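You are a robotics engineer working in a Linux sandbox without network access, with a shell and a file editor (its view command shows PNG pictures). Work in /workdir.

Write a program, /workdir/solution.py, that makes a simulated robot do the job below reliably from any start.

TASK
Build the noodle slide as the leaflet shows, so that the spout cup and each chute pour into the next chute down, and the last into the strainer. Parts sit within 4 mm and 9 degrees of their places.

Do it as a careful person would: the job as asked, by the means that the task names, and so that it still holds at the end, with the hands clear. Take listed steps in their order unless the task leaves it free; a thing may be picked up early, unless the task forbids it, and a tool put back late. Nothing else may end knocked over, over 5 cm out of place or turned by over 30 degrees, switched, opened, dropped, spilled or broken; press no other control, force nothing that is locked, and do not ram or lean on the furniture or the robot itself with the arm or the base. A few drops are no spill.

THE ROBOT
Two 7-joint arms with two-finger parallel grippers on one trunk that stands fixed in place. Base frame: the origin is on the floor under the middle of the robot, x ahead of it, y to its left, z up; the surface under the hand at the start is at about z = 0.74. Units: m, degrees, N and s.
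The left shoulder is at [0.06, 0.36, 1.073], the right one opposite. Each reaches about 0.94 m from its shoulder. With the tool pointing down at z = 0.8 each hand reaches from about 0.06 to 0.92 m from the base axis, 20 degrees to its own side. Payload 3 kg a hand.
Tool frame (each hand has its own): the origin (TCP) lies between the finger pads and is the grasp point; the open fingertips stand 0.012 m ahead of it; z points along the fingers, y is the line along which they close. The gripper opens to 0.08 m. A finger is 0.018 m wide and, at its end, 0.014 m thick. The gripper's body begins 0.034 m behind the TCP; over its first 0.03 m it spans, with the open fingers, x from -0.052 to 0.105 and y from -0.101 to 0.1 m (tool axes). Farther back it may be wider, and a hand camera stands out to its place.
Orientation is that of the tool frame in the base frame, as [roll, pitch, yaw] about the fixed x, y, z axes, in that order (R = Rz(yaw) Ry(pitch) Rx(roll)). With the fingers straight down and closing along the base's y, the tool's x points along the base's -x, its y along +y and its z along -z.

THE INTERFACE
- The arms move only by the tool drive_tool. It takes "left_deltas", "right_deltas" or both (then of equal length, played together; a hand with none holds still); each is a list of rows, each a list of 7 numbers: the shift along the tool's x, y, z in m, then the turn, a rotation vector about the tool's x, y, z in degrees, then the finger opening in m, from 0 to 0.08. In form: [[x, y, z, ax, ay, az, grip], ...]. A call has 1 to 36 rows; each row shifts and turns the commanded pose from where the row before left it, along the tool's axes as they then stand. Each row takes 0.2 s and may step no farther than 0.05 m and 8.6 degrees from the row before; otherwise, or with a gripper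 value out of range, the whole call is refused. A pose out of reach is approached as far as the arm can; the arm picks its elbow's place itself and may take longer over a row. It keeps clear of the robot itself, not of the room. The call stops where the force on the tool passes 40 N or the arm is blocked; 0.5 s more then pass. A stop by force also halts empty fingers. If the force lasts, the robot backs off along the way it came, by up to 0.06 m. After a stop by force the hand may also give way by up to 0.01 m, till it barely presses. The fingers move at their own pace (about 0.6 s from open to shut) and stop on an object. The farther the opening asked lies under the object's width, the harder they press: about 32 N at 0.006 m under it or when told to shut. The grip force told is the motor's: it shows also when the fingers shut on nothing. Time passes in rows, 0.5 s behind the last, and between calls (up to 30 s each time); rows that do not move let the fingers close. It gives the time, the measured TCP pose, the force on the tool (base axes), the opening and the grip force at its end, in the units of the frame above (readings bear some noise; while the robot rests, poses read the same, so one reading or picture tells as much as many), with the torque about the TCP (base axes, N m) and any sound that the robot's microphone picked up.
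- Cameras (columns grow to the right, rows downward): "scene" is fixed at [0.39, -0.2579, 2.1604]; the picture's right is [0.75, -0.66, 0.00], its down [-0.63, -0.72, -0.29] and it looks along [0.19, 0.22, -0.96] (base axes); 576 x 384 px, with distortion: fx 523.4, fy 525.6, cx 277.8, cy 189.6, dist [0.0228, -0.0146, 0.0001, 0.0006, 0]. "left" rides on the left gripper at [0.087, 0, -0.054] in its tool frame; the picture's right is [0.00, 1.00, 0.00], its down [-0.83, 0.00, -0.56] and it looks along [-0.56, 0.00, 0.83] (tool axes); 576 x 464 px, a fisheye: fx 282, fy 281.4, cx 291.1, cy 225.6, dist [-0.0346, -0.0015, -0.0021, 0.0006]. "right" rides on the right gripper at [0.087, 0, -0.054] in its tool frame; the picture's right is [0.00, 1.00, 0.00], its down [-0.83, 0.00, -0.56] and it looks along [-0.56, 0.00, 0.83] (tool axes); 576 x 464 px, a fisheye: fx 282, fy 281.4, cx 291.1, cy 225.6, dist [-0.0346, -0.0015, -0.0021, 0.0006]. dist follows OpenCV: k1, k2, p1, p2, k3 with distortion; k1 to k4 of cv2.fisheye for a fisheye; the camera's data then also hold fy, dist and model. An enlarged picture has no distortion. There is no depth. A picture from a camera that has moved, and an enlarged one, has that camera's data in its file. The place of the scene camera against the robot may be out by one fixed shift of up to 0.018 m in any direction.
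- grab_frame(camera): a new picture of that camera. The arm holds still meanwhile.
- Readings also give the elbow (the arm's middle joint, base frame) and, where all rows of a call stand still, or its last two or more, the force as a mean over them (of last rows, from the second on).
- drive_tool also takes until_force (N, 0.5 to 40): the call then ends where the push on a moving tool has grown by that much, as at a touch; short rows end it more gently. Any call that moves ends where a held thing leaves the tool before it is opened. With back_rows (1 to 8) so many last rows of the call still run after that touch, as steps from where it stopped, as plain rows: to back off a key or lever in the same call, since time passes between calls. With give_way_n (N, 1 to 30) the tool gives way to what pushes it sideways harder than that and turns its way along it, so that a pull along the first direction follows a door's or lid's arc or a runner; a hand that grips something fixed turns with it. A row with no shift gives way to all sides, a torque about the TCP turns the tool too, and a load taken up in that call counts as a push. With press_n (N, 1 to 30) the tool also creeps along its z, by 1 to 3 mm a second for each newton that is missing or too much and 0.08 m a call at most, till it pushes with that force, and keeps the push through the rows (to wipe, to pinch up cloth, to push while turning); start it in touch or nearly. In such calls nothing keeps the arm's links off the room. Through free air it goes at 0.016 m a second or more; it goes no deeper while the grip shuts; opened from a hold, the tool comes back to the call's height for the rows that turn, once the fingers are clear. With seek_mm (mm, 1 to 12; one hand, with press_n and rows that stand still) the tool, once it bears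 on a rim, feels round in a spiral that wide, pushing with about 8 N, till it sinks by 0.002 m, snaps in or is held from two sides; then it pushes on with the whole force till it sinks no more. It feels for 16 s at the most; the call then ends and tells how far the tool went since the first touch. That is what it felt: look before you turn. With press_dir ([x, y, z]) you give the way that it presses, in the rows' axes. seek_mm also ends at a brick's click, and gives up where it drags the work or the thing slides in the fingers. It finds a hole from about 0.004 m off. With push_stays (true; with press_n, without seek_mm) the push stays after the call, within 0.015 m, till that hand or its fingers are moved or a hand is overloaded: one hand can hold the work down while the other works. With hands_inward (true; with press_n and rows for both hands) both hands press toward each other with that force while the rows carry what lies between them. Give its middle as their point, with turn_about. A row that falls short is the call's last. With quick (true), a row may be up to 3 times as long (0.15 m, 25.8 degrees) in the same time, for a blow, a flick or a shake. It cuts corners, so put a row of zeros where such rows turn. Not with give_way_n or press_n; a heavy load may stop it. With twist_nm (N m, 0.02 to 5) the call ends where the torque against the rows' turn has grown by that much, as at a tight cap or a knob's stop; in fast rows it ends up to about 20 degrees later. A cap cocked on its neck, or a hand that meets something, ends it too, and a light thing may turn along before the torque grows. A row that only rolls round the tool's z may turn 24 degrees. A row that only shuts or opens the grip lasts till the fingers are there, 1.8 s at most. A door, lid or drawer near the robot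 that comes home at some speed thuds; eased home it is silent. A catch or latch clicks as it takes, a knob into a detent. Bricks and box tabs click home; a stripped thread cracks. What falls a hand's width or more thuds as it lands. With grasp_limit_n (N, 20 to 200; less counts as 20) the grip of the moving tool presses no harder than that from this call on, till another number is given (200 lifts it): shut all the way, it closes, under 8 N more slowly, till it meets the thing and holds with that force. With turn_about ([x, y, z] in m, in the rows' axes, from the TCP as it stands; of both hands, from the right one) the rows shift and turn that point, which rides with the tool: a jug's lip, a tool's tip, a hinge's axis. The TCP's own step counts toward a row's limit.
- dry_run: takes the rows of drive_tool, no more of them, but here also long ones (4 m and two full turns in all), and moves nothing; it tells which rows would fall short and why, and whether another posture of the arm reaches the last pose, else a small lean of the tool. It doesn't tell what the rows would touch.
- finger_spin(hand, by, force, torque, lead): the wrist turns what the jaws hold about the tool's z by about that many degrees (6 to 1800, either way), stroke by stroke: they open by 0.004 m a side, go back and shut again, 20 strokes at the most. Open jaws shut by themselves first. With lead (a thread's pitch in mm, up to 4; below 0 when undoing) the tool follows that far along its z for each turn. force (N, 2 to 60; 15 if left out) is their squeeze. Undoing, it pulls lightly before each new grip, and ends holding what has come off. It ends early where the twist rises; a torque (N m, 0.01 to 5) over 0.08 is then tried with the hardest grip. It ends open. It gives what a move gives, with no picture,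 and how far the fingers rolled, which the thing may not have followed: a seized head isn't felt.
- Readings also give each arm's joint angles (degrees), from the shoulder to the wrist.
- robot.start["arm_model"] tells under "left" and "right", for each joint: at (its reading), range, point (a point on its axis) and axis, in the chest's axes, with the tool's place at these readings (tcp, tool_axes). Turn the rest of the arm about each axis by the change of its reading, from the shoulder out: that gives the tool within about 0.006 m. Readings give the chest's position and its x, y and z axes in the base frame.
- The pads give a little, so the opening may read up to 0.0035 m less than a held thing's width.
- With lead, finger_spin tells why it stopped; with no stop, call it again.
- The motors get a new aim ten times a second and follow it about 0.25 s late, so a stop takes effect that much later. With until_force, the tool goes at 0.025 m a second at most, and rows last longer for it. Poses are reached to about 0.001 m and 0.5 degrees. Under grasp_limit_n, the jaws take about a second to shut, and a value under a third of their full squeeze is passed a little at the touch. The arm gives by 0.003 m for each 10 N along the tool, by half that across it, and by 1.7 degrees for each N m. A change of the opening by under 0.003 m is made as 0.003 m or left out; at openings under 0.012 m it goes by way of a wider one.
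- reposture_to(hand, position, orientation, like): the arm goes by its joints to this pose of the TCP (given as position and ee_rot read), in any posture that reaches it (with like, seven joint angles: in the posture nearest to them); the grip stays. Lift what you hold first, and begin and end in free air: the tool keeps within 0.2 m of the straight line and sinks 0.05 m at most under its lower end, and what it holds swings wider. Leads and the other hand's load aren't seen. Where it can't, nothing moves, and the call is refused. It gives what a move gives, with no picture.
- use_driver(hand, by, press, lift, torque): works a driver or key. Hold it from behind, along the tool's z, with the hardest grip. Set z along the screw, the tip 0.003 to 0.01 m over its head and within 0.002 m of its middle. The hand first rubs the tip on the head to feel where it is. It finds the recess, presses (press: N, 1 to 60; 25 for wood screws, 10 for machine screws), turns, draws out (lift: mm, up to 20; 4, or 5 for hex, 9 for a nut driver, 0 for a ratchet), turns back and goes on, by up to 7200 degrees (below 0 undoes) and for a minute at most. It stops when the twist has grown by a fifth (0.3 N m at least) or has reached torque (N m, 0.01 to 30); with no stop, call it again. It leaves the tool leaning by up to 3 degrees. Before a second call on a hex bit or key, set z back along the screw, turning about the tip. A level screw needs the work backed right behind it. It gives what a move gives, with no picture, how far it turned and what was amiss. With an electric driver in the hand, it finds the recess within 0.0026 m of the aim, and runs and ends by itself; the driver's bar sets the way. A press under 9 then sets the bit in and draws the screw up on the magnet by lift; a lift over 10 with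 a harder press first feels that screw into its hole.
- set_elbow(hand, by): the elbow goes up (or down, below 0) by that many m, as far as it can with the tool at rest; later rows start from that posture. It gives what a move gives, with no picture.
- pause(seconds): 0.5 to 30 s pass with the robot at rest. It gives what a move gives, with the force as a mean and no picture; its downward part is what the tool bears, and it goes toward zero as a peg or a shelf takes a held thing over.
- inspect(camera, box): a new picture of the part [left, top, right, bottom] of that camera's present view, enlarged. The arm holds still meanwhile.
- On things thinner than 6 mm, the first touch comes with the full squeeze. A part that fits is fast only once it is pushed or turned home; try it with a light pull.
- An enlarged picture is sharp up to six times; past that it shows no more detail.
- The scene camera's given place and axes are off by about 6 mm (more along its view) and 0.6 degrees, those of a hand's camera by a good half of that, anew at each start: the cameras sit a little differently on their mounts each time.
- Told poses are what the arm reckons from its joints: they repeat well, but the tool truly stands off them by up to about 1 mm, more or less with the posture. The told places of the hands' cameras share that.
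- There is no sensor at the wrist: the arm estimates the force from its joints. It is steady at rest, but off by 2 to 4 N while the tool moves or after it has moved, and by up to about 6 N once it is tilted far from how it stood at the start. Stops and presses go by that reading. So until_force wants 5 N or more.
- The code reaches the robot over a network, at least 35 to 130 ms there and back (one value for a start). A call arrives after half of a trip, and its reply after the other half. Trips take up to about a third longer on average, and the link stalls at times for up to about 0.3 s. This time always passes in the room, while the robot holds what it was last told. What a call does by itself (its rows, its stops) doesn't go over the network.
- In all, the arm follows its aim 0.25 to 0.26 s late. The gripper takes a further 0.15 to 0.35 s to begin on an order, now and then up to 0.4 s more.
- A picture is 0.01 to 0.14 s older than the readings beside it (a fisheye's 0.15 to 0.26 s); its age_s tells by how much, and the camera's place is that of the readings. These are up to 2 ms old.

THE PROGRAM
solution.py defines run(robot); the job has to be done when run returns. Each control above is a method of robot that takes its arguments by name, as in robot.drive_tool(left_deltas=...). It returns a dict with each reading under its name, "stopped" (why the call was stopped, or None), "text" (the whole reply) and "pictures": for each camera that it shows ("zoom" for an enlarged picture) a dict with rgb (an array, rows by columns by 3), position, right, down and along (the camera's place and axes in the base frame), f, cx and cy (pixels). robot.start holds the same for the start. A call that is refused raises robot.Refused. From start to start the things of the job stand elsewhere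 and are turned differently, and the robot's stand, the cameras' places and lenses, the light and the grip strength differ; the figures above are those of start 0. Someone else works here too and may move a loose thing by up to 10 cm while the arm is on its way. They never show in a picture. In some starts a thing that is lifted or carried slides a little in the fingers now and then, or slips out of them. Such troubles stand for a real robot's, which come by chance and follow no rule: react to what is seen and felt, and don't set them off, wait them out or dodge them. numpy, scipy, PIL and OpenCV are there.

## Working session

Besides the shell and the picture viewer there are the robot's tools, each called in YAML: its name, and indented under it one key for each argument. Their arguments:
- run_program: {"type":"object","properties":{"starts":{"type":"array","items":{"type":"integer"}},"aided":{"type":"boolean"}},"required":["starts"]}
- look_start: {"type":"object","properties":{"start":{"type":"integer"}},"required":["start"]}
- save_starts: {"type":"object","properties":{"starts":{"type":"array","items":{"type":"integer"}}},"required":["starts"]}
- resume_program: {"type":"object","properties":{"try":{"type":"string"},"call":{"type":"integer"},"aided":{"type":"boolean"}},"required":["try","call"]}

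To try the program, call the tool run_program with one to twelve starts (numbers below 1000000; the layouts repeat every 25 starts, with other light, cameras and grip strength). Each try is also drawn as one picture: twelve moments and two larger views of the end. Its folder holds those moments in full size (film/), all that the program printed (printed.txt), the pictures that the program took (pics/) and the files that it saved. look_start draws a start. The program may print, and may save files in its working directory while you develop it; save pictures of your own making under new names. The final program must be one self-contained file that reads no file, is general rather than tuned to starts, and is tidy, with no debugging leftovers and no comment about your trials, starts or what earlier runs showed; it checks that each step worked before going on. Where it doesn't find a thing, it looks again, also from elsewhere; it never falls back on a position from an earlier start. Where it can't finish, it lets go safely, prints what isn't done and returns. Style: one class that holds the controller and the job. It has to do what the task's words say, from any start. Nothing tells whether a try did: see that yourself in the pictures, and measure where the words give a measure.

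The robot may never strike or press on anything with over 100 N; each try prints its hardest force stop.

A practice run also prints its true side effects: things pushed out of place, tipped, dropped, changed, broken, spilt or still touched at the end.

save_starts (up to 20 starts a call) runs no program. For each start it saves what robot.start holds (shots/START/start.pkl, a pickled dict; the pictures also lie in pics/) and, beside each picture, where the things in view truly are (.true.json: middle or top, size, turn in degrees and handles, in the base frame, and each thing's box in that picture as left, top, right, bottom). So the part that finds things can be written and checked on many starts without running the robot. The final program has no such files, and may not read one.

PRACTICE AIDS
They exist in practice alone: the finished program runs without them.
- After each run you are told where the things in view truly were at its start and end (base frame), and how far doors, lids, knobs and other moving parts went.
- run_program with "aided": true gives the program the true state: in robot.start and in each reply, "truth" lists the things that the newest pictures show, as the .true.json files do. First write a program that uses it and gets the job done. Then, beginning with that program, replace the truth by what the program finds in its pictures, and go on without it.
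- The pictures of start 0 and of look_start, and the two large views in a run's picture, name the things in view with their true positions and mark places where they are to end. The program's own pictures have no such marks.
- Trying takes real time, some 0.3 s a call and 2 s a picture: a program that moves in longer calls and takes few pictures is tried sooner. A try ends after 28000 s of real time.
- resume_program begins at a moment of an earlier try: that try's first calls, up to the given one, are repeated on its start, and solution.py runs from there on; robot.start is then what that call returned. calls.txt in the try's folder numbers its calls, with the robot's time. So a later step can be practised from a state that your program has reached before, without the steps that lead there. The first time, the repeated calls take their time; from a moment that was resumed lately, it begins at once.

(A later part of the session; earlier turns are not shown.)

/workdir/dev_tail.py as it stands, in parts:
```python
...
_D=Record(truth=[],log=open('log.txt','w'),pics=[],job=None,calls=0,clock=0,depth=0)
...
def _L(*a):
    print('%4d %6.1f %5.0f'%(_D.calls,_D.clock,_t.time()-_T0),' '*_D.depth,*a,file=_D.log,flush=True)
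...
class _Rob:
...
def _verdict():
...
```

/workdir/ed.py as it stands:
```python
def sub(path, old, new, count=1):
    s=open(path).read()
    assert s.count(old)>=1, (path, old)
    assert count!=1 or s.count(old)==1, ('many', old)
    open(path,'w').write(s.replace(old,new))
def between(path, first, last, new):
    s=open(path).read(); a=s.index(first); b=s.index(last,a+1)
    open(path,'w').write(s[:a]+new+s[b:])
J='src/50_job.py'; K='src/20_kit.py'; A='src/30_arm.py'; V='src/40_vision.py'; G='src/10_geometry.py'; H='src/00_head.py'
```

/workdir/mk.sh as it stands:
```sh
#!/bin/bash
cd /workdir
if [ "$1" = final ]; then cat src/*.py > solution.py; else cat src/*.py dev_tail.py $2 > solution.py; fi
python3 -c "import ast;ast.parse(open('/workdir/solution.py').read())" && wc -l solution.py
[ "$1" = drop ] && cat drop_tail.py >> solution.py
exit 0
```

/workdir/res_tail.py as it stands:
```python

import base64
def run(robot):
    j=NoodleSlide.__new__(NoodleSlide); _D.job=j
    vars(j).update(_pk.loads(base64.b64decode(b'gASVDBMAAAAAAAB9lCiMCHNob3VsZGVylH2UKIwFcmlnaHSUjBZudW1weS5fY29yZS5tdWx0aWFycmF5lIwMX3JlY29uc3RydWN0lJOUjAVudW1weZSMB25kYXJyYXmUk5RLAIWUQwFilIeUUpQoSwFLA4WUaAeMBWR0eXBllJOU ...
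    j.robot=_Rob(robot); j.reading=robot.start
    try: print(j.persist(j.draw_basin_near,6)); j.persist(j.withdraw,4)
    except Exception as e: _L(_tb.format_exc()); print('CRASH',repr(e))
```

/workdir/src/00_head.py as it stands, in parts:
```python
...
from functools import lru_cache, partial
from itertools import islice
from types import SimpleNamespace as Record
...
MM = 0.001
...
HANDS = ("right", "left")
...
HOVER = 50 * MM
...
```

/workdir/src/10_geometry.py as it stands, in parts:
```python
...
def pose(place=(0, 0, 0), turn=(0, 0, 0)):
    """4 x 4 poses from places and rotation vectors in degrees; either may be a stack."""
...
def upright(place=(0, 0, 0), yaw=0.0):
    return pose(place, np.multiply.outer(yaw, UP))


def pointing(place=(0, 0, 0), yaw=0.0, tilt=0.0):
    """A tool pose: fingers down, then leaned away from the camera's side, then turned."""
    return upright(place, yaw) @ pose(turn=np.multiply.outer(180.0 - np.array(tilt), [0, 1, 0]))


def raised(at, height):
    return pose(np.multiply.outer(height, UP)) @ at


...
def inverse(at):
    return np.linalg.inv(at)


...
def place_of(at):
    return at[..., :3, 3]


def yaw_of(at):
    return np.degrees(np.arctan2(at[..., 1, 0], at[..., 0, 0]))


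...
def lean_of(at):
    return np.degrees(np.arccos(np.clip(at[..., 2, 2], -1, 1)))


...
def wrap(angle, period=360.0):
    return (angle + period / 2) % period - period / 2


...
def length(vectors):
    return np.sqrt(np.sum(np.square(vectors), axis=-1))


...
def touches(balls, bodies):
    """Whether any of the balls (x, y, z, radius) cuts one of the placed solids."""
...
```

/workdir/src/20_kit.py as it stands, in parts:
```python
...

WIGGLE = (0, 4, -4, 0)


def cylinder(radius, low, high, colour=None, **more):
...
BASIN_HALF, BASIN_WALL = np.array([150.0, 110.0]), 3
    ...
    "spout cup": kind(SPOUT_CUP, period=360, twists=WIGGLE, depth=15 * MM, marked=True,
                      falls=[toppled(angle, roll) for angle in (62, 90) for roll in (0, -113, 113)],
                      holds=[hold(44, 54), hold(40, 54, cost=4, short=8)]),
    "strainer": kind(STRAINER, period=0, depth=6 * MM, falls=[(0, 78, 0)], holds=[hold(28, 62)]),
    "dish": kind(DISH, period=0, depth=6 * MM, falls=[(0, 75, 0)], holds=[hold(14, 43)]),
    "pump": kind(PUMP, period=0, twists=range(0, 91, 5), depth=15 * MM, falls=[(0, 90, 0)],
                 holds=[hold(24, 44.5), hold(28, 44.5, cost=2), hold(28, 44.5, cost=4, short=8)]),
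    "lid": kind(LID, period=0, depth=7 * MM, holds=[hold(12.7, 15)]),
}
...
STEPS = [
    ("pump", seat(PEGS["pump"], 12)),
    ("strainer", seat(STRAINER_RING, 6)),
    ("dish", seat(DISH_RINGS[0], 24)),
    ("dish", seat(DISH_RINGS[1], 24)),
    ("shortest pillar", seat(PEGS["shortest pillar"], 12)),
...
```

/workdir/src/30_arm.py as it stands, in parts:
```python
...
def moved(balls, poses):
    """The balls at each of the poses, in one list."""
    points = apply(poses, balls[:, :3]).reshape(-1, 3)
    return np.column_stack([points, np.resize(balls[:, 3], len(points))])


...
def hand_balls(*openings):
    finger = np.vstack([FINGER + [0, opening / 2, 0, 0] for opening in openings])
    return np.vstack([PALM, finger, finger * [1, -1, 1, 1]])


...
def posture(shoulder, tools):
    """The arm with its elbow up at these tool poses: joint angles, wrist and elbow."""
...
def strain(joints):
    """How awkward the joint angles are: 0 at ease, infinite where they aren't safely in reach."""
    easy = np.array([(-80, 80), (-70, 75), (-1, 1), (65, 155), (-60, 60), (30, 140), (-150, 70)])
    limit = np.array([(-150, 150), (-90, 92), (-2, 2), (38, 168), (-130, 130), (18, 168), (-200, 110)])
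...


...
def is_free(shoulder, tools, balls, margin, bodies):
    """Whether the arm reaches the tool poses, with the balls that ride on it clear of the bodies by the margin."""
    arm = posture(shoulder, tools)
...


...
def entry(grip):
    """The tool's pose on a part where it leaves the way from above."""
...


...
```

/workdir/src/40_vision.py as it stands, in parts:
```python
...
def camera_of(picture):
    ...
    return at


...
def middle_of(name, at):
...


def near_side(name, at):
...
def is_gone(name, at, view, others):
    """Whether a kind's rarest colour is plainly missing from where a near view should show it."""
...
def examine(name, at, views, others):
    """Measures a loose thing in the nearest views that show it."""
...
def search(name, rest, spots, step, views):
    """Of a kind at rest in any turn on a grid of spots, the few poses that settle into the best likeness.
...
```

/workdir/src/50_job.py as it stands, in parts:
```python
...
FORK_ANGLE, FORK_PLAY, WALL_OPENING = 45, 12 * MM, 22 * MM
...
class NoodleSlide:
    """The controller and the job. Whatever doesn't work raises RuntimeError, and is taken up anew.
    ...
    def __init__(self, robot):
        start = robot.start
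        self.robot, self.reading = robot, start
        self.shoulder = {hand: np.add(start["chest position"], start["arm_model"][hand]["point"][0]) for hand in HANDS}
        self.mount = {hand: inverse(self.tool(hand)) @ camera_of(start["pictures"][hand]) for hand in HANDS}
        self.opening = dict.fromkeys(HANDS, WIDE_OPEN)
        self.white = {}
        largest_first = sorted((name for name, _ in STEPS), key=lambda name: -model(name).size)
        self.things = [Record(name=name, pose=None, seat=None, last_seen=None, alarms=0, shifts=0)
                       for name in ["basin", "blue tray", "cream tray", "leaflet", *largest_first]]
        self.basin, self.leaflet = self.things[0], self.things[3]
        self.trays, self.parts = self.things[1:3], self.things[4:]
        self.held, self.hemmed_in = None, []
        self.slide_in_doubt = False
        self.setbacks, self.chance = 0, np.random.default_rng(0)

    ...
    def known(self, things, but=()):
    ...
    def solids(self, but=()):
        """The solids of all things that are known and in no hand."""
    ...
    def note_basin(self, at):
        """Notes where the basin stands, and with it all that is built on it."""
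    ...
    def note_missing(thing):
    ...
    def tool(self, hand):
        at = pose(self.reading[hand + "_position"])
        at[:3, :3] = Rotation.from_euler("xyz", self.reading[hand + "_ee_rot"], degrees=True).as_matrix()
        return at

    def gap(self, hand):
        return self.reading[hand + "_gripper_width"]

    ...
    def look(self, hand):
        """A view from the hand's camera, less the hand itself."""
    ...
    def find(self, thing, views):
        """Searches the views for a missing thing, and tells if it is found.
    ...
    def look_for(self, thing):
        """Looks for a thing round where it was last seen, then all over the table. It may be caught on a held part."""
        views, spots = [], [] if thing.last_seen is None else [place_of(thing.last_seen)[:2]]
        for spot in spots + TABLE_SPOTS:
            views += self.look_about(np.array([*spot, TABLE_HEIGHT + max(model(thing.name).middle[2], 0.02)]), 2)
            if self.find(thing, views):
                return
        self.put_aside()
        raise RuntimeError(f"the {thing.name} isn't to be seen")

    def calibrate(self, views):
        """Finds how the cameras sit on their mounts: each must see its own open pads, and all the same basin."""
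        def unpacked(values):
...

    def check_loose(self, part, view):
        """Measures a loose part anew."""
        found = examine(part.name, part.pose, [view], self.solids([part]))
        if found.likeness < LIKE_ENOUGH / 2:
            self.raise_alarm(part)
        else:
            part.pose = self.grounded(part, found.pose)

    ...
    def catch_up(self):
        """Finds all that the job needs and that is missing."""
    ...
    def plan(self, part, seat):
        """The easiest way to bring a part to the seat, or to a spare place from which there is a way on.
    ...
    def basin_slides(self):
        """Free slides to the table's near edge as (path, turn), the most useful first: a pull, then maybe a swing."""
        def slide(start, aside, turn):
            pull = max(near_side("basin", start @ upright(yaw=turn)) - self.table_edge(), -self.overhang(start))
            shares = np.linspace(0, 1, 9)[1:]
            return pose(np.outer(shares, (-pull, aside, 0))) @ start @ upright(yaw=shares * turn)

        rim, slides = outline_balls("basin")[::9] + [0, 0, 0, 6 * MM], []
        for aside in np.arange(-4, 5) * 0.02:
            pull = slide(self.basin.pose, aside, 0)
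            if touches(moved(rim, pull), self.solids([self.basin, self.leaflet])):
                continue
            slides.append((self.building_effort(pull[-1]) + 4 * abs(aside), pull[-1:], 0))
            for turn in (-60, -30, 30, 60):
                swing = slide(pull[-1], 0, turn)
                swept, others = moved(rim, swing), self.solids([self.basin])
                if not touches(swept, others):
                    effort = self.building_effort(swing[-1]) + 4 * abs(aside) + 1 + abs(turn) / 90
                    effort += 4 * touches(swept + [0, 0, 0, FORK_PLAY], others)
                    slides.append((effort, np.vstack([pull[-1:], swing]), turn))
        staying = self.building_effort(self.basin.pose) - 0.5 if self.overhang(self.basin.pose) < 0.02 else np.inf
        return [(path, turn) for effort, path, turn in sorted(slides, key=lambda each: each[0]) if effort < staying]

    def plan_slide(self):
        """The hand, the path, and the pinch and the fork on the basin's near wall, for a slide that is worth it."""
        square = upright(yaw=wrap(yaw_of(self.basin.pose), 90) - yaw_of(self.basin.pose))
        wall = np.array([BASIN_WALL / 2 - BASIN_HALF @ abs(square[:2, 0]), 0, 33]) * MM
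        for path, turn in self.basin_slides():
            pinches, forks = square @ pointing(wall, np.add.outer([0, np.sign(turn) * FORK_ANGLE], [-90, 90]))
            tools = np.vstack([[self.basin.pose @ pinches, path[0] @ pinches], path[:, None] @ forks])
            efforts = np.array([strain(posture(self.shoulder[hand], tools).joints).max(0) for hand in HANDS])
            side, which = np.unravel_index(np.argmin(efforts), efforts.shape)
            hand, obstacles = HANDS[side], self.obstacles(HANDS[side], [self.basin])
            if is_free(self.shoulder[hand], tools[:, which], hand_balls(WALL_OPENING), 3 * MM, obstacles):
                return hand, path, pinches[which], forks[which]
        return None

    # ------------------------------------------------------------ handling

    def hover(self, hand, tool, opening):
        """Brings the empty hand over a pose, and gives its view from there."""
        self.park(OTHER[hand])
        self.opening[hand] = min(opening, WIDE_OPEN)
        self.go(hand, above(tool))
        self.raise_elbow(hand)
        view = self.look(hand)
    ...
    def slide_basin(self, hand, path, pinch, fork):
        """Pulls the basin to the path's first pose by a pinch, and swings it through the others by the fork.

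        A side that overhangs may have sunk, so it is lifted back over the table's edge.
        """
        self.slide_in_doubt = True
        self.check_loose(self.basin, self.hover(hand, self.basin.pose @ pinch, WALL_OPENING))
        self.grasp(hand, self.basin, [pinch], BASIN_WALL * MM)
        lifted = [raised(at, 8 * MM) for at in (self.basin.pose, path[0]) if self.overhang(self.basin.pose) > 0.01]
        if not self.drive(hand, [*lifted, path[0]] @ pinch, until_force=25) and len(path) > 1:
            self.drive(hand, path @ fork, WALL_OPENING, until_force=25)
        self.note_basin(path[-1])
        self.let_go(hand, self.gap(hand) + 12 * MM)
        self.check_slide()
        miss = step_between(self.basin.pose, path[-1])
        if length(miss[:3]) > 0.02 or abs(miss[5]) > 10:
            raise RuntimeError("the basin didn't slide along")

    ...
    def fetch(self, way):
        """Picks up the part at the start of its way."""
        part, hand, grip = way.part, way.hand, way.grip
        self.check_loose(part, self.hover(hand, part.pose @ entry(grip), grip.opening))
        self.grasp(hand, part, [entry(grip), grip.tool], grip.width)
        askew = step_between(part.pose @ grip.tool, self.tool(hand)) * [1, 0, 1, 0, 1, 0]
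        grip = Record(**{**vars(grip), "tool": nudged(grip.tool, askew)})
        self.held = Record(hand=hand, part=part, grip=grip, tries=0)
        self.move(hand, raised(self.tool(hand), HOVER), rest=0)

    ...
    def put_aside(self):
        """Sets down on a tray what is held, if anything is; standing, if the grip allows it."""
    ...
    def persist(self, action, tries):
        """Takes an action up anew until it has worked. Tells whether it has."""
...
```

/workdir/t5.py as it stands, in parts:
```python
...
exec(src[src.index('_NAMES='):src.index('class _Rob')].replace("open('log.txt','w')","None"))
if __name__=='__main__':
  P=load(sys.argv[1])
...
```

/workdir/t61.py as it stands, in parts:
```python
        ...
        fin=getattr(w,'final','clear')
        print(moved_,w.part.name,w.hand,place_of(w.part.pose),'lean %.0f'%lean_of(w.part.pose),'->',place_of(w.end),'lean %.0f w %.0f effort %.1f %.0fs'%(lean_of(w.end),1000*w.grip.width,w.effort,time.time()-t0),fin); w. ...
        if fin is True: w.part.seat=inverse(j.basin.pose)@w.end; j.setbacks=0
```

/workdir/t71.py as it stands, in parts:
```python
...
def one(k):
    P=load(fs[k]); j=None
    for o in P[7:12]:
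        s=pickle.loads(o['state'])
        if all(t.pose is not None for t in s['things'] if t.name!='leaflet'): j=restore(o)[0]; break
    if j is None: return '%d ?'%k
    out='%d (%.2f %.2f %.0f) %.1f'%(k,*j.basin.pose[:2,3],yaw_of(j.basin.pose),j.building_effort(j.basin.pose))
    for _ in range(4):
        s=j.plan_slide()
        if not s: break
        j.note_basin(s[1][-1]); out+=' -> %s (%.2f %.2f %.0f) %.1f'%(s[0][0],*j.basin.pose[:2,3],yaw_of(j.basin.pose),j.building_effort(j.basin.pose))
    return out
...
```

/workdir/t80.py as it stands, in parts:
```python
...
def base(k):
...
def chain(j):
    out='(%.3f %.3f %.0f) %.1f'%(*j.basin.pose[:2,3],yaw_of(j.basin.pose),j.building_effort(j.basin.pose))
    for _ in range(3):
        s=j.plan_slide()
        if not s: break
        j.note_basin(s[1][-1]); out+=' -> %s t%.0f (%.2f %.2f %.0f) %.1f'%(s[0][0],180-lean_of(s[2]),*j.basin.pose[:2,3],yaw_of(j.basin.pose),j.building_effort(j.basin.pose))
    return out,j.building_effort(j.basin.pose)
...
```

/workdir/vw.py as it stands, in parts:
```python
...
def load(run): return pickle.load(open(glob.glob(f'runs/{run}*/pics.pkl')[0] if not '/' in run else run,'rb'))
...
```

```bash
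cd /workdir && grep -h "!!MOVED" runs/0[3-6]*/log.txt 2>/dev/null | python3 -c "
import sys,re,numpy as np
for l in sys.stdin:
    m=re.search(r'MOVED (.*?) \[(.*?)\] to \[(.*?)\] yaw (\S+) (\S+) tilt (\S+)',l)
    if not m: continue
    d=np.array(m[2].split(),float); p=np.array(m[3].split(','),float)
    hands=[np.array(x.split(','),float) for x in re.findall(r\"', \[(.*?)\]\)\",l)]
    near=min(np.linalg.norm(h-p) for h in hands)
    if abs(d[2])<5 and np.linalg.norm(d)>10 and float(m[6])<3 and (('basin' not in m[1]) or d[0]>-30) and near>0.06: print(l.split()[0],m[1],d,m[4],m[5],'hand %.2f'%near)
" | awk '{k=$0} !s[k]++' | head -50; sed -n 222,240p src/10_geometry.py
```

```text
42 noodle basin [ -6. -14.   0.] 177.0 179.0 hand 0.15
75 noodle basin [  3. -16.   0.] 154.0 155.0 hand 0.15
89 noodle basin [  3. -18.   1.] 151.0 153.0 hand 0.15
119 water pump [54. 20.  0.] 55.0 54.0 hand 0.09
27 noodle basin [-3. 12.  0.] -9.0 22.0 hand 0.15
27 noodle basin [-5. 15.  0.] -9.0 23.0 hand 0.15
77 relish dish [ -2. -21.   0.] 93.0 30.0 hand 0.34
77 relish dish [ -3. -16.   0.] -177.0 -144.0 hand 0.40
34 water pump [-3. 59.  0.] -122.0 -121.0 hand 0.08
27 noodle basin [-10. -14.   0.] 168.0 136.0 hand 0.15
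40 noodle basin [-18. -18.   0.] -96.0 -95.0 hand 0.11
28 noodle basin [26. 12.  0.] 136.0 137.0 hand 0.17
39 noodle basin [-11.   1.   0.] 137.0 138.0 hand 0.15
98 bamboo chute [-19.  24.   0.] -4.0 -4.0 hand 0.07
27 noodle basin [-8. 18.  0.] -10.0 23.0 hand 0.15
27 shortest pillar [-6.  9.  0.] 0.0 0.0 hand 0.37
27 noodle basin [-29.  -5.   0.] -167.0 101.0 hand 0.15
170 bamboo chute [58. 67.  0.] 13.0 12.0 hand 0.11
64 relish dish [65. 29.  0.] 180.0 -172.0 hand 0.11
115 bamboo chute [ -4. -49.   0.] 0.0 0.0 hand 0.16
21 noodle basin [58. 65.  0.] 178.0 177.0 hand 0.23
72 relish dish [34. 64.  0.] -139.0 -132.0 hand 0.10
48 noodle strainer [ 54. -30.   0.] -126.0 -128.0 hand 0.09
27 noodle basin [41.  0.  0.] 178.0 177.0 hand 0.20
28 noodle basin [46. -1.  0.] 177.0 177.0 hand 0.60
21 noodle basin [ 28. -10.   0.] -87.0 -87.0 hand 0.15
140 bamboo chute [ -7. -43.   0.] 0.0 -1.0 hand 0.16
137 bamboo chute [ -1. -47.   0.] 1.0 3.0 hand 0.16
151 bamboo chute [  9. -77.   0.] -5.0 -2.0 hand 0.10
27 noodle basin [-2. 13.  0.] -10.0 22.0 hand 0.15
35 spout cup [-17. -26.   0.] 105.0 106.0 hand 0.09
7 noodle basin [56. 19.  1.] 90.0 89.0 hand 0.11
def touches(balls, bodies):
    """Whether any of the balls (x, y, z, radius) cuts one of the placed solids."""
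    low, high = (balls[:, :3] - balls[:, 3:]).min(0), (balls[:, :3] + balls[:, 3:]).max(0)
    for body, into in bodies:
        middle = (np.add(body.low, body.high) / 2 - place_of(into)) @ into[:3, :3]
        half = (body.high - body.low) / 2 @ np.abs(into[:3, :3])
        if (middle + half < low).any() or (middle - half > high).any():
            continue
        near = balls[(np.abs(balls[:, :3] - middle) < half + balls[:, 3:]).all(1)]
        if len(near) and (solid_distance(body, apply(into, near[:, :3])) < near[:, 3]).any():
            return True
    return False


def hidden(points, eye, bodies):
    """Which points the placed solids hide from the eye."""
    out = np.zeros(len(points), bool)
    rays, distance = unit(eye - points), length(eye - points)
    for body, into in bodies:
```

```bash
cd /workdir && cat > e90.py <<'E'
from ed import *
sub(J,'''        """Free slides to the table's near edge as (path, turn), the most useful first: a pull, then maybe a swing."""
''','''        """Free slides to the table's near edge as (path, turn), the most useful first: a pull, then maybe a swing.

        The basin may stand right against a tray, so the room that a pull asks for grows along its way.
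        """
''')
sub(J,'''            if touches(moved(rim, pull), self.solids([self.basin, self.leaflet])):
                continue
''','''            swept = np.vstack([moved(rim - [0, 0, 0, max(10 - 2 * index, 0) * MM], at) for index, at in enumerate(pull)])
            if touches(swept, self.solids([self.basin, self.leaflet])):
                continue
''')
between(J,'''    def plan_slide(self):''','''    # ------------------------------------------------------------ handling''','''    def plan_slide(self):
        """The hand, the path, and the pinch and the fork on the basin's near wall, for a slide that is worth it.

        For a wall that is too far for it upright, the hand leans along the wall.
        """
        square = upright(yaw=wrap(yaw_of(self.basin.pose), 90) - yaw_of(self.basin.pose))
        wall = np.array([BASIN_WALL / 2 - BASIN_HALF @ abs(square[:2, 0]), 0, 33]) * MM
        for tilt, (path, turn) in product((0, -35), self.basin_slides()):
            pinches = square @ pointing(wall, np.array([-90, 90]), tilt)
            forks = square @ pointing(wall, np.array([-90, 90]) + np.sign(turn) * FORK_ANGLE)
            tools = np.vstack([[self.basin.pose @ pinches, path[0] @ pinches], path[:, None] @ forks])
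            efforts = np.array([strain(posture(self.shoulder[hand], tools).joints).max(0) for hand in HANDS])
            side, which = np.unravel_index(np.argmin(efforts), efforts.shape)
            hand, obstacles = HANDS[side], self.obstacles(HANDS[side], [self.basin])
            if is_free(self.shoulder[hand], tools[:, which], hand_balls(WALL_OPENING), 3 * MM, obstacles):
                return hand, path, pinches[which], forks[which]
        return None

''')
sub(H,'from itertools import islice','from itertools import islice, product')
E
python3 e90.py; OMP_NUM_THREADS=1 python3 t80.py one; time OMP_NUM_THREADS=1 timeout 550 python3 t80.py all 0 2 4 9 11 14 16 21 22 6
```

```text
3 1.5994560718536377 [(array([ 0.68, -0.02]), 0), (array([ 0.68, -0.04]), 0), (array([ 0.68, -0.  ]), 0)]
('(0.899 -0.045 -94) 240.1', np.float64(240.1087835408253))
 0     (0.810 0.053 -92) 55.5 -> r t0 (0.62 0.01 -92) 0.2 2s
 0     (0.812 -0.008 -92) 59.8 -> r t0 (0.62 0.01 -92) 0.2 1s
 0     (0.844 0.021 -87) 96.8 -> l t0 (0.63 0.00 -87) 0.2 2s
 2     (0.826 0.048 -87) 59.4 -> l t0 (0.63 0.01 -87) 0.2 2s
 2     (0.807 -0.004 -87) 56.4 -> r t0 (0.63 0.02 -87) 0.3 1s
 2     (0.681 0.047 -84) 1.6 -> l t0 (0.64 0.01 -84) 0.2 1s
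 4     (0.833 -0.061 -87) 76.2 -> r t0 (0.64 -0.08 -87) 0.4 1s
 4     (0.824 -0.096 -87) 65.9 -> r t0 (0.64 -0.08 -87) 0.3 1s
 4     (0.813 -0.102 -98) 69.9 -> r t0 (0.66 -0.08 -98) 1.0 1s
 9     (0.812 0.001 -91) 58.0 -> r t0 (0.64 0.00 -91) 0.3 1s
 9     (0.843 0.032 -91) 73.5 -> l t0 (0.64 0.01 -91) 0.4 1s
 9     (0.777 0.028 -101) 26.2 0s
11     (0.837 -0.057 -90) 79.1 -> r t0 (0.68 -0.08 -90) 1.6 1s
11     (0.835 -0.086 -90) 81.9 -> r t0 (0.68 -0.07 -90) 1.3 1s
11     (0.873 -0.067 -91) 207.7 -> r t0 (0.68 -0.07 -91) 1.6 1s
14 BAD (0.915 -0.017 -94) 275.7 1s
14 BAD (0.906 0.003 -94) 271.4 1s
14     (0.789 -0.039 -90) 48.8 -> l t0 (0.67 -0.02 -90) 0.7 1s
16     (0.816 0.014 -84) 58.7 -> l t0 (0.64 -0.03 -84) 0.1 3s
16     (0.821 -0.038 -84) 68.7 -> l t0 (0.64 -0.04 -84) 0.1 3s
16     (0.771 -0.041 -78) 14.6 -> l t0 (0.65 -0.02 -78) 0.2 3s
21     (0.841 0.014 -92) 97.6 -> l t0 (0.69 0.01 -92) 1.8 1s
21     (0.874 0.023 -92) 154.1 -> l t0 (0.69 0.00 -92) 1.7 1s
21     (0.784 0.001 -88) 48.3 -> r t0 (0.69 0.00 -88) 1.3 1s
22     (0.796 -0.139 -91) 53.9 -> r t0 (0.63 -0.12 -91) 0.7 1s
22     (0.828 -0.105 -91) 72.0 -> r t0 (0.63 -0.13 -91) 0.9 1s
22     (0.704 -0.112 -100) 7.3 -> l t0 (0.65 -0.13 -100) 2.6 1s
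 6     (0.844 -0.016 -167) 146.6 -> l t0 (0.73 -0.08 133) 3.7 -> r t0 (0.70 -0.08 103) 0.8 7s
 6     (0.834 0.008 -167) 139.9 -> l t0 (0.73 -0.07 133) 3.5 -> r t0 (0.70 -0.07 103) 0.7 7s
 6     (0.814 0.001 -157) 136.3 -> l t0 (0.74 -0.06 143) 4.8 4s
real	0m39.664s
user	0m59.158s
sys	0m1.104s
```

```bash
cd /workdir && cat > t81.py <<'E'
from t80 import *
j=base(14); print('leaflet',j.leaflet.pose[:2,3],yaw_of(j.leaflet.pose),near_side('leaflet',j.leaflet.pose))
for xy in ((0.899,-0.045),(0.915,-0.017),(0.93,0.0)):
  j.note_basin(upright((*xy,0),-94)); print(xy)
  square = upright(yaw=wrap(yaw_of(j.basin.pose), 90) - yaw_of(j.basin.pose))
  wall = np.array([BASIN_WALL / 2 - BASIN_HALF @ abs(square[:2, 0]), 0, 33]) * MM
  for tilt in (0,-20,-35):
    T=j.basin.pose@square@pointing(wall,np.array([-90,90]),tilt)
    for h,k in (('right',0),('right',1),('left',0),('left',1)):
      a=posture(j.shoulder[h],np.array([T[k],raised(T[k],HOVER)])); s=strain(a.joints)
      if np.isfinite(s).all(): print('  ',tilt,h,k,a.joints[0].round(0),s,is_free(j.shoulder[h],T[k][None],hand_balls(WALL_OPENING),3*MM,j.obstacles(h,[j.basin])))
      elif tilt==-35: print('  x',tilt,h,k,a.joints[0].round(0))
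E
python3 t81.py
```

```text
leaflet [ 1.08 -0.05] -0.4787348879032903 1.0335255293591226
(0.899, -0.045)
   -20 right 0 [21. 67.  0. 58. 25. 48. 99.] [1.18 0.95] True
   -35 right 0 [19. 66.  0. 63. 47. 47. 82.] [0.17 0.17] True
  x -35 right 1 [ 31.  83.   0.  27. -28.  92. -51.]
  x -35 left 0 [ 36.  82.   0.  27. -29.  91. -54.]
  x -35 left 1 [23. 82.  0. 33. 39. 59. 89.]
(0.915, -0.017)
   -35 right 0 [20. 74.  0. 49. 43. 50. 88.] [2.4  1.19] True
  x -35 right 1 [ 32.  82.   0.  27. -28.  93. -50.]
  x -35 left 0 [ 33.  83.   0.  27. -30.  90. -55.]
  x -35 left 1 [20. 86.  0. 27. 38. 63. 89.]
(0.93, 0.0)
  x -35 right 0 [20. 86.  0. 27. 38. 57. 96.]
  x -35 right 1 [ 32.  82.   0.  27. -28.  93. -50.]
  x -35 left 0 [ 32.  83.   0.  27. -30.  89. -56.]
  x -35 left 1 [19. 86.  0. 27. 38. 64. 88.]
```

```bash
cd /workdir && cat > e91.py <<'E'
from ed import *
sub(J,'''        For a wall that is too far for it upright, the hand leans along the wall.
        """
''','''        A wall that is too far for an upright hand is first tugged half the way by one that leans along it.
        """
''')
sub(J,'''        for tilt, (path, turn) in product((0, -35), self.basin_slides()):
''','''        slides = self.basin_slides()
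        tugs = [((self.basin.pose + path[:1]) / 2, 0, -35) for path, _ in slides]
        for path, turn, tilt in [(path, turn, 0) for path, turn in slides] + tugs:
''')
sub(H,'from itertools import islice, product','from itertools import islice')
sub(J,'''        for _ in range(3):
            self.catch_up()
            slide''','''        for _ in range(4):
            self.catch_up()
            slide''')
sub(J,'''            swept = np.vstack([moved(rim - [0, 0, 0, max(10 - 2 * index, 0) * MM], at) for index, at in enumerate(pull)])
''','''            swept = np.vstack([moved(rim - [0, 0, 0, max(10 - 2 * leg, 0) * MM], at) for leg, at in enumerate(pull)])
''')
E
python3 e91.py; cat >> t81.py <<'E'
for xy in ((0.899,-0.045),(0.915,-0.017),(0.91,0.0),(0.92,0.0),(0.91,0.01),(0.91,-0.055)):
  j.note_basin(upright((*xy,0),-94)); print(chain(j)[0])
E
python3 t81.py | tail -6
```

```text
(0.899 -0.045 -94) 240.1
(0.915 -0.017 -94) 276.1
(0.910 0.000 -94) 274.5
(0.920 0.000 -94) 300.5
(0.910 0.010 -94) 275.6
(0.910 -0.055 -94) 247.2
```

```bash
cd /workdir && cat > t82.py <<'E'
from t80 import *
j=base(14); j.note_basin(upright((0.899,-0.045,0),-94))
square = upright(yaw=wrap(yaw_of(j.basin.pose), 90) - yaw_of(j.basin.pose))
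wall = np.array([BASIN_WALL / 2 - BASIN_HALF @ abs(square[:2, 0]), 0, 33]) * MM
for path,turn in j.basin_slides():
  for share in (0,.25,.5,1):
    at=j.basin.pose*(1-share)+path[0]*share
    for tilt in (-35,0):
      T=at@square@pointing(wall,np.array([-90,90]),tilt)
      for h in HANDS:
        a=posture(j.shoulder[h],T); print(share,tilt,h,a.joints[:,[3,6]].round(0).tolist(),strain(a.joints),[bool(is_free(j.shoulder[h],t[None],hand_balls(WALL_OPENING),3*MM,j.obstacles(h,[j.basin]))) for t in T])
  break
E
python3 t82.py
```

```text
0 -35 right [[63.0, 82.0], [27.0, -51.0]] [0.17  inf] [True, False]
0 -35 left [[27.0, -54.0], [33.0, 89.0]] [inf inf] [False, False]
0 0 right [[36.0, 118.0], [36.0, -62.0]] [inf inf] [False, False]
0 0 left [[27.0, -65.0], [27.0, 115.0]] [inf inf] [False, False]
0.25 -35 right [[81.0, 74.0], [27.0, -49.0]] [0.02  inf] [True, False]
0.25 -35 left [[27.0, -52.0], [68.0, 78.0]] [ inf 0.05] [False, True]
0.25 0 right [[69.0, 120.0], [69.0, -60.0]] [inf  0.] [False, True]
0.25 0 left [[53.0, -64.0], [53.0, 116.0]] [1.16  inf] [True, False]
0.5 -35 right [[94.0, 67.0], [52.0, -42.0]] [0.   1.48] [True, True]
0.5 -35 left [[27.0, -50.0], [85.0, 70.0]] [inf  0.] [False, True]
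0.5 0 right [[86.0, 122.0], [86.0, -58.0]] [inf  0.] [False, True]
0.5 0 left [[77.0, -62.0], [77.0, 118.0]] [ 0. inf] [True, False]
1 -35 right [[113.0, 54.0], [85.0, -31.0]] [0.19 0.  ] [True, True]
1 -35 left [[82.0, -35.0], [109.0, 57.0]] [0.   0.05] [True, True]
1 0 right [[110.0, 128.0], [110.0, -52.0]] [inf  0.] [False, True]
1 0 left [[105.0, -58.0], [105.0, 122.0]] [ 0. inf] [True, False]
```

```bash
cd /workdir && cat > e92.py <<'E'
from ed import *
sub(J,'''        A wall that is too far for an upright hand is first tugged half the way by one that leans along it.
''','''        A wall that is too far for an upright hand is pulled by one that leans along it.
''')
between(J,'''        slides = self.basin_slides()
''','''            tools = np.vstack([[self.basin.pose @ pinches''','''        slides = self.basin_slides()
        for path, turn, tilt in [(*slide, 0) for slide in slides] + [(path[:1], 0, -35) for path, _ in slides]:
            yaws = np.add.outer([0, np.sign(turn) * FORK_ANGLE], [-90, 90])
            pinches, forks = square @ pointing(wall, yaws, tilt)
''')
E
python3 e92.py; python3 t81.py | tail -6
cat > t83.py <<'E'
from t5 import *
import json
from PIL import Image
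def job(run,start,survey):
    st=pickle.load(open(f'shots/{start}/start.pkl','rb')); R=Record(start=st); j=NoodleSlide(R); given=dict(j.mount)
    def view(n,width=0.08):
        f=glob.glob(f'runs/{run}/pics/{n:03d}_*.png')[0]; h=f.split('_')[-1][:-4]; p=json.load(open(f[:-4]+'.json')); p['rgb']=np.array(Image.open(f).convert('RGB'))
        T=camera_of(p)@inverse(given[h]); j.reading={**j.reading,h+'_position':place_of(T),h+'_ee_rot':Rotation.from_matrix(T[:3,:3]).as_euler('xyz',degrees=True),h+'_gripper_width':width}
        R.grab_frame=lambda camera:{'pictures':{camera:p}}
        v=j.look(h); v.rgb=p['rgb']; return v
    import os
    c=f'/tmp/{run}.pkl'
    if os.path.exists(c): vars(j).update(pickle.load(open(c,'rb')))
    else:
        V=[view(n) for n in survey]; j.find(j.basin,V[:3]); j.note_basin(j.basin.pose); j.calibrate(V)
        for t in j.things[1:]: j.find(t,V)
        pickle.dump({k:v for k,v in vars(j).items() if k not in('robot','reading')},open(c,'wb'))
    return j,view
def tell(t): return (t.name,None) if t.pose is None else (t.name,middle_of(t.name,t.pose).round(3).tolist(),'lean %.0f'%lean_of(t.pose))
if __name__=='__main__':
    j,view=job('071_start4012',4012,(5,7,10,13,17,19,22,24)); j.note_basin(upright((0.634,0.04,0),-94))
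    by=lambda n:[t for t in j.parts if t.name==n]
    pump,=by('pump'); lid,=by('lid'); dish=min(by('dish'),key=lambda t:t.pose[1,3])
    j.note_missing(pump); print(j.find(pump,[view(55),view(59)]),tell(pump))
    V=[view(65,.0625),view(68,.0625)]
    j.note_missing(lid); print(j.find(lid,V),tell(lid))
    for t in j.known(j.parts):
        f=examine(t.name,t.pose,V,j.solids([t])); print(tell(t),'%.2f %.2f'%(f.likeness,f.share),'d %.2f'%length(place_of(t.pose-lid.last_seen)),[bool(is_gone(t.name,t.pose,v,j.solids([t]))) for v in V])
    j.note_missing(dish); print(j.find(lid,V),tell(lid))
    for pair in ((65,68),(59,78),(68,78)):
        dish.pose=None; V=[view(n,.0625) for n in pair]; t0=time.time(); print(j.find(dish,V),tell(dish),time.time()-t0)
        if dish.pose is not None: print(examine('dish',dish.pose,V,j.solids([dish])).likeness)
E
python3 t83.py
```

```text
(0.899 -0.045 -94) 240.1 -> r t35 (0.68 -0.02 -94) 1.1
(0.915 -0.017 -94) 276.1 -> r t35 (0.68 -0.02 -94) 1.1
(0.910 0.000 -94) 274.5 -> r t35 (0.68 -0.02 -94) 1.1
(0.920 0.000 -94) 300.5 -> r t35 (0.68 -0.02 -94) 1.1
(0.910 0.010 -94) 275.6 -> r t35 (0.68 -0.03 -94) 1.1
(0.910 -0.055 -94) 247.2 -> r t35 (0.68 -0.04 -94) 1.2
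True ('pump', [0.724, -0.287, 0.772], 'lean 0')
False ('lid', None)
('tallest pillar', [0.561, 0.529, 0.837], 'lean 0') 0.04 0.00 d 0.83 [False, False]
('chute', [0.656, 0.311, 0.77], 'lean 0') 0.53 0.96 d 0.61 [False, False]
('chute', [0.651, 0.387, 0.77], 'lean 0') 0.37 0.30 d 0.68 [False, False]
('chute', [0.646, 0.463, 0.77], 'lean 0') 0.13 0.11 d 0.76 [False, False]
('tall pillar', [0.616, 0.531, 0.818], 'lean 0') 0.04 0.00 d 0.83 [False, False]
('spout cup', [0.805, -0.179, 0.775], 'lean 0') 0.54 1.00 d 0.14 [False, False]
('short pillar', [0.671, 0.534, 0.794], 'lean 0') 0.04 0.00 d 0.83 [False, False]
('strainer', [0.676, -0.159, 0.764], 'lean 0') 0.55 1.00 d 0.14 [False, False]
('pump', [0.724, -0.287, 0.772], 'lean 0') 0.51 1.00 d 0.03 [False, False]
('dish', [0.598, -0.201, 0.757], 'lean 0') 0.53 1.00 d 0.14 [False, False]
('dish', [0.602, -0.312, 0.757], 'lean 0') 0.01 1.00 d 0.10 [False, False]
('shortest pillar', [0.728, 0.537, 0.769], 'lean 0') 0.17 0.23 d 0.83 [False, False]
True ('lid', [0.611, -0.318, 0.756], 'lean 0')
True ('dish', [0.575, -0.338, 0.757], 'lean 0') 1.075535774230957
0.28330993048312303
True ('dish', [0.577, -0.338, 0.757], 'lean 0') 0.8782038688659668
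0.2707798848771131
True ('dish', [0.578, -0.337, 0.766], 'lean 35') 0.8758950233459473
0.4862697745485702
```

```bash
cd /workdir && cat > e93.py <<'E'
from ed import *
sub(J,'''        """Looks for a thing round where it was last seen, then all over the table. It may be caught on a held part."""
''','''        """Looks for a thing round where it was last seen, then all over the table.

        It may have pushed another part out of its place and be taken for that one, or be caught on a held part.
        """
''')
sub(J,'''            if self.find(thing, views):
                return
        self.put_aside()
''','''            if self.find(thing, views):
                return
            for part in self.known(self.parts, [self.held and self.held.part]):
                if views and part.seat is None and length(part.pose[:2, 3] - spot) < 0.2:
                    self.check_loose(part, views)
        self.put_aside()
''')
sub(J,'''    def check_loose(self, part, view):
        """Measures a loose part anew."""
        found = examine(part.name, part.pose, [view], self.solids([part]))
''','''    def check_loose(self, part, views):
        """Measures a loose part anew."""
        found = examine(part.name, part.pose, views, self.solids([part]))
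''')
sub(J,'self.check_loose(self.basin, self.hover(hand, self.basin.pose @ pinch, WALL_OPENING))','self.check_loose(self.basin, [self.hover(hand, self.basin.pose @ pinch, WALL_OPENING)])')
sub(J,'self.check_loose(part, self.hover(hand, part.pose @ entry(grip), grip.opening))','self.check_loose(part, [self.hover(hand, part.pose @ entry(grip), grip.opening)])')
sub(K,'for angle in (62, 90) for roll','for angle in (30, 62, 90) for roll')
sub(K,'falls=[(0, 78, 0)]','falls=[LEANING, (0, 78, 0)]')
sub(K,'falls=[(0, 75, 0)]','falls=[LEANING, (0, 75, 0)]')
sub(K,'depth=15 * MM, falls=[(0, 90, 0)],\n','depth=15 * MM, falls=[LEANING, (0, 90, 0)],\n')
sub(K,'depth=7 * MM, holds=','depth=7 * MM, falls=[LEANING], holds=')
sub(K,'WIGGLE = (0, 4, -4, 0)\n','WIGGLE = (0, 4, -4, 0)\nLEANING = (0, 28, 0)\n')
E
python3 e93.py; cat >> t83.py <<'E'
    print(j.find(lid,V) if lid.pose is None else '',tell(lid))
    for name,seat in STEPS[:2]:
        by(name)[0].seat=seat
    j.note_basin(j.basin.pose); j.setbacks=0
    t0=time.time(); w=j.plan(dish,STEPS[2][1]); print(w and (w.hand,w.final,w.effort,lean_of(dish.pose@w.grip.tool),lean_of(w.end@w.grip.tool),w.grip.opening),time.time()-t0)
    for thing in (pump,lid,by('strainer')[0],by('spout cup')[0],max(by('dish'),key=lambda t:t.pose[1,3])):
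        if thing.seat is not None: thing.seat=None; thing.pose=upright((0.725,-0.287,0.744) if thing is pump else (0.676,-0.159,0.744))
    for thing in (pump,lid,by('strainer')[0],by('spout cup')[0],max(by('dish'),key=lambda t:t.pose[1,3])):
        for pair in ((65,68),(59,78)):
            j.note_missing(thing); t0=time.time(); print(j.find(thing,[view(n,.0625) for n in pair]),tell(thing),'%.1f'%(time.time()-t0))
E
python3 t83.py | tail -22
```

```text
('dish', [0.598, -0.201, 0.757], 'lean 0') 0.53 1.00 d 0.14 [False, False]
('dish', [0.602, -0.312, 0.757], 'lean 0') 0.01 1.00 d 0.10 [False, False]
('shortest pillar', [0.728, 0.537, 0.769], 'lean 0') 0.17 0.23 d 0.83 [False, False]
True ('lid', [0.611, -0.318, 0.756], 'lean 0')
True ('dish', [0.578, -0.337, 0.766], 'lean 36') 1.9759166240692139
0.4893554168591046
True ('dish', [0.578, -0.337, 0.766], 'lean 37') 1.5236060619354248
0.5376038886891483
True ('dish', [0.578, -0.337, 0.766], 'lean 36') 1.5316381454467773
0.4869256122287439
 ('lid', [0.611, -0.318, 0.756], 'lean 0')
('right', False, np.float64(6.0), np.float64(170.42615858929344), np.float64(134.96085022091148), 0.061000000000000006) 1.9093255996704102
True ('pump', [0.724, -0.287, 0.772], 'lean 0') 4.8
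True ('pump', [0.724, -0.287, 0.772], 'lean 0') 4.2
True ('lid', [0.611, -0.318, 0.756], 'lean 0') 4.1
True ('lid', [0.611, -0.319, 0.756], 'lean 0') 3.1
True ('strainer', [0.674, -0.16, 0.764], 'lean 0') 2.9
True ('strainer', [0.674, -0.161, 0.764], 'lean 0') 2.0
True ('spout cup', [0.803, -0.18, 0.775], 'lean 0') 10.5
True ('spout cup', [0.803, -0.18, 0.775], 'lean 0') 7.8
True ('dish', [0.597, -0.201, 0.757], 'lean 0') 1.8
True ('dish', [0.597, -0.202, 0.757], 'lean 0') 1.7
```

```bash
cd /workdir && ./mk.sh && cat drop_tail.py; cat lg.sh
```

```text
1945 solution.py
_fetch0=NoodleSlide.fetch
def _fetch1(self,way):
    _fetch0(self,way)
    k=int(abs(self.robot.start['left_position'][0])*1e4)
    if not hasattr(_D,'drops'): _D.drops=[1,2,3][k%3]; _D.n=0
    n=self.held.part.name; h=self.held.hand
    if n=='chute' and self.setbacks==0:
        _D.n+=1
        if _D.n!=_D.drops: return
        tool=self.tool(h); a=50
        goals=[raised(tool@pose(turn=(s*a,0,0)),0.04) for s in ((1,-1) if k%2 else (-1,1))]
        goals=[g for g in goals if is_free(self.shoulder[h],glide(self.shoulder[h],tool,g),laden(n,self.held.grip),3*MM,self.obstacles(h))]
        if not goals: _L('##NO DROP',n); _D.drops+=1; return
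        goal=goals[0]
        self.drive(h,[goal],rest=2)
        w=0.08; _L('##DROP',n,a)
        self.robot.r.drive_tool(**{h+'_deltas':[[0,0,0,0,0,0,w],[0,0,0,0,0,0,w],[0,0,0,0,0,0,w],[0,0,-0.045,0,0,0,w],[0,0,-0.01,0,0,0,w],[0,0,0,0,0,0,w],[0,0,0,0,0,0,w],[0,0,0,0,0,0,0.0]]})
        self.drive(h,rest=1)
NoodleSlide.fetch=_fetch1
#!/bin/bash
# lg.sh run from to
awk -v a=$2 -v b=$3 '$1>=a && $1<=b' runs/$1*/log.txt | grep -v "find (" | sed 's/ sd \[[^]]*\]//; s/found \[[^]]*\] \[[^]]*\]//; s/stop: None \[\]//; s/cpu.*//; s/^ *\([0-9]*\) *[0-9.]* *[0-9]* /\1/; s/  */ /g; s/\[ /[/g; s/ \]/]/g; s/RuntimeError//; s/until_force/uf/; s/measure/m/' | cut -c1-${4:-190}
```

run_program:
  starts: [4012,4014]
  aided: true

```text
start 4012: the program ran to its end; ended at 455 s after 208 calls; force stops 0; side effects: none; picture: runs/073_start4012/film.png
truly, at the start (base frame, m): noodle basin middle [0.752, 0.081, 0.756], turned -94.0 degrees; shortest pillar middle [0.728, 0.536, 0.769], turned 3.0 degrees; short pillar middle [0.672, 0.533, 0.793], turned 3.0 degrees; tall pillar middle [0.616, 0.529, 0.818], turned 3.0 degrees; tallest pillar middle [0.56, 0.526, 0.836], turned 3.0 degrees; bamboo chute middle [0.655, 0.31, 0.77], turned 3.0 degrees; bamboo chute middle [0.651, 0.386, 0.77], turned 3.0 degrees; bamboo chute middle [0.646, 0.462, 0.77], turned 3.0 degrees; spout cup middle [0.804, -0.179, 0.775], turned 58.0 degrees; spout cup lid middle [0.699, -0.294, 0.756], turned -176.0 degrees; water pump middle [0.796, -0.275, 0.771], turned 85.0 degrees; noodle strainer middle [0.674, -0.16, 0.764], turned -12.0 degrees; relish dish middle [0.597, -0.201, 0.757], turned -176.0 degrees; relish dish middle [0.602, -0.312, 0.757], turned -139.0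 degrees; blue tray middle [0.7, -0.239, 0.747], turned -86.0 degrees; cream tray middle [0.651, 0.416, 0.747], turned 3.0 degrees
truly, at the end (base frame, m): noodle basin middle [0.632, 0.041, 0.756], turned -94.0 degrees; shortest pillar middle [0.555, 0.009, 0.777], turned -94.0 degrees; short pillar middle [0.633, -0.049, 0.801], turned -95.0 degrees; tall pillar middle [0.697, 0.031, 0.826], turned -95.0 degrees; tallest pillar middle [0.705, 0.141, 0.844], turned -4.0 degrees; bamboo chute middle [0.555, 0.007, 0.813], turned 86.0 degrees; bamboo chute middle [0.635, -0.049, 0.862], turned 176.0 degrees; bamboo chute middle [0.698, 0.033, 0.911], turned -95.0 degrees; spout cup middle [0.705, 0.128, 0.953], turned -92.0 degrees; spout cup lid middle [0.705, 0.141, 0.989], turned 60.0 degrees; water pump middle [0.644, 0.151, 0.779], turned 83.0 degrees; noodle strainer middle [0.573, 0.104, 0.766], turned -111.0 degrees; relish dish middle [0.647, 0.078, 0.777], turned -64.0 degrees; relish dish middle [0.626, 0.016, 0.777], turned 163.0 degrees; blue tray middle [0.7, -0.239, 0.747], turned -86.0 degrees; cream tray middle [0.651, 0.416, 0.747], turned 3.0 degrees
Trouble: the spout cup isn't where it was.
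The noodle slide is built.
VERDICT ok

start 4014: the program ran to its end; ended at 447 s after 211 calls; force stops 0; side effects: none; picture: runs/073_start4014/film.png
truly, at the start (base frame, m): noodle basin middle [0.835, -0.036, 0.756], turned -94.0 degrees; shortest pillar middle [0.785, 0.423, 0.769], turned -2.0 degrees; short pillar middle [0.729, 0.425, 0.793], turned -2.0 degrees; tall pillar middle [0.673, 0.427, 0.818], turned -2.0 degrees; tallest pillar middle [0.617, 0.429, 0.836], turned -2.0 degrees; bamboo chute middle [0.691, 0.205, 0.77], turned -2.0 degrees; bamboo chute middle [0.694, 0.281, 0.77], turned -2.0 degrees; bamboo chute middle [0.697, 0.357, 0.77], turned -2.0 degrees; spout cup middle [0.845, -0.273, 0.775], turned -90.0 degrees; spout cup lid middle [0.716, -0.396, 0.756], turned -74.0 degrees; water pump middle [0.832, -0.373, 0.771], turned 172.0 degrees; noodle strainer middle [0.72, -0.284, 0.764], turned -92.0 degrees; relish dish middle [0.645, -0.275, 0.757], turned 180.0 degrees; relish dish middle [0.645, -0.365, 0.757], turned 180.0 degrees; cream tray middle [0.697, 0.311, 0.747], turned -2.0 degrees; blue tray middle [0.745, -0.32, 0.747], turned -90.0 degrees
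truly, at the end (base frame, m): noodle basin middle [0.683, -0.038, 0.756], turned -95.0 degrees; shortest pillar middle [0.606, -0.07, 0.777], turned -95.0 degrees; short pillar middle [0.684, -0.129, 0.801], turned 176.0 degrees; tall pillar middle [0.749, -0.049, 0.826], turned 175.0 degrees; tallest pillar middle [0.757, 0.061, 0.844], turned -94.0 degrees; bamboo chute middle [0.606, -0.072, 0.813], turned 85.0 degrees; bamboo chute middle [0.686, -0.129, 0.862], turned 175.0 degrees; bamboo chute middle [0.749, -0.047, 0.911], turned -95.0 degrees; spout cup middle [0.756, 0.049, 0.953], turned -95.0 degrees; spout cup lid middle [0.757, 0.061, 0.989], turned -177.0 degrees; water pump middle [0.696, 0.071, 0.779], turned -98.0 degrees; noodle strainer middle [0.624, 0.025, 0.766], turned -136.0 degrees; relish dish middle [0.698, -0.002, 0.777], turned -128.0 degrees; relish dish middle [0.677, -0.064, 0.777], turned 176.0 degrees; cream tray middle [0.697, 0.311, 0.747], turned -2.0 degrees; blue tray middle [0.745, -0.32, 0.747], turned -90.0 degrees
Trouble: the chute isn't where it was.
The noodle slide is built.
VERDICT ok
```

```bash
cd /workdir && cat > t84.py <<'E'
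from t83 import *
import base64
def tail(j,f,first):
    d={k:v for k,v in vars(j).items() if k not in('robot','reading')}
    open(f,'w').write('''
import base64
def run(robot):
    j=NoodleSlide.__new__(NoodleSlide); _D.job=j
    vars(j).update(_pk.loads(base64.b64decode(%r)))
    j.robot=_Rob(robot); j.reading=robot.start
    try:
        %s
        print('built' if j.persist(j.build,12) else 'NOT built'); j.persist(j.put_aside,2); j.persist(j.withdraw,4)
    except Exception as e: _L(_tb.format_exc()); print('CRASH',repr(e))
    _pk.dump(_D.pics,open('pics.pkl','wb')); _verdict()
'''%(base64.b64encode(pickle.dumps(d)),first))
if __name__=='__main__':
    j,view=job('071_start4012',4012,(5,7,10,13,17,19,22,24)); j.note_basin(upright((0.634,0.04,0),-94))
    pump,=[t for t in j.parts if t.name=='pump']; pump.pose=raised(pump.pose,0.05); j.note_missing(pump); j.setbacks=1; j.opening['right']=0.0625
    tail(j,'ra_tail.py','pass')
    j,view=job('071_start4014',4014,(5,7,10,13,17,19,22,24)); print(tell(j.basin)); j.opening['right']=0.022
    tail(j,'rb_tail.py','j.persist(j.draw_basin_near,7)')
E
python3 t84.py && ./mk.sh dev ra_tail.py
```

```text
('basin', [0.836, -0.036, 0.756], 'lean 0')
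1956 solution.py
```

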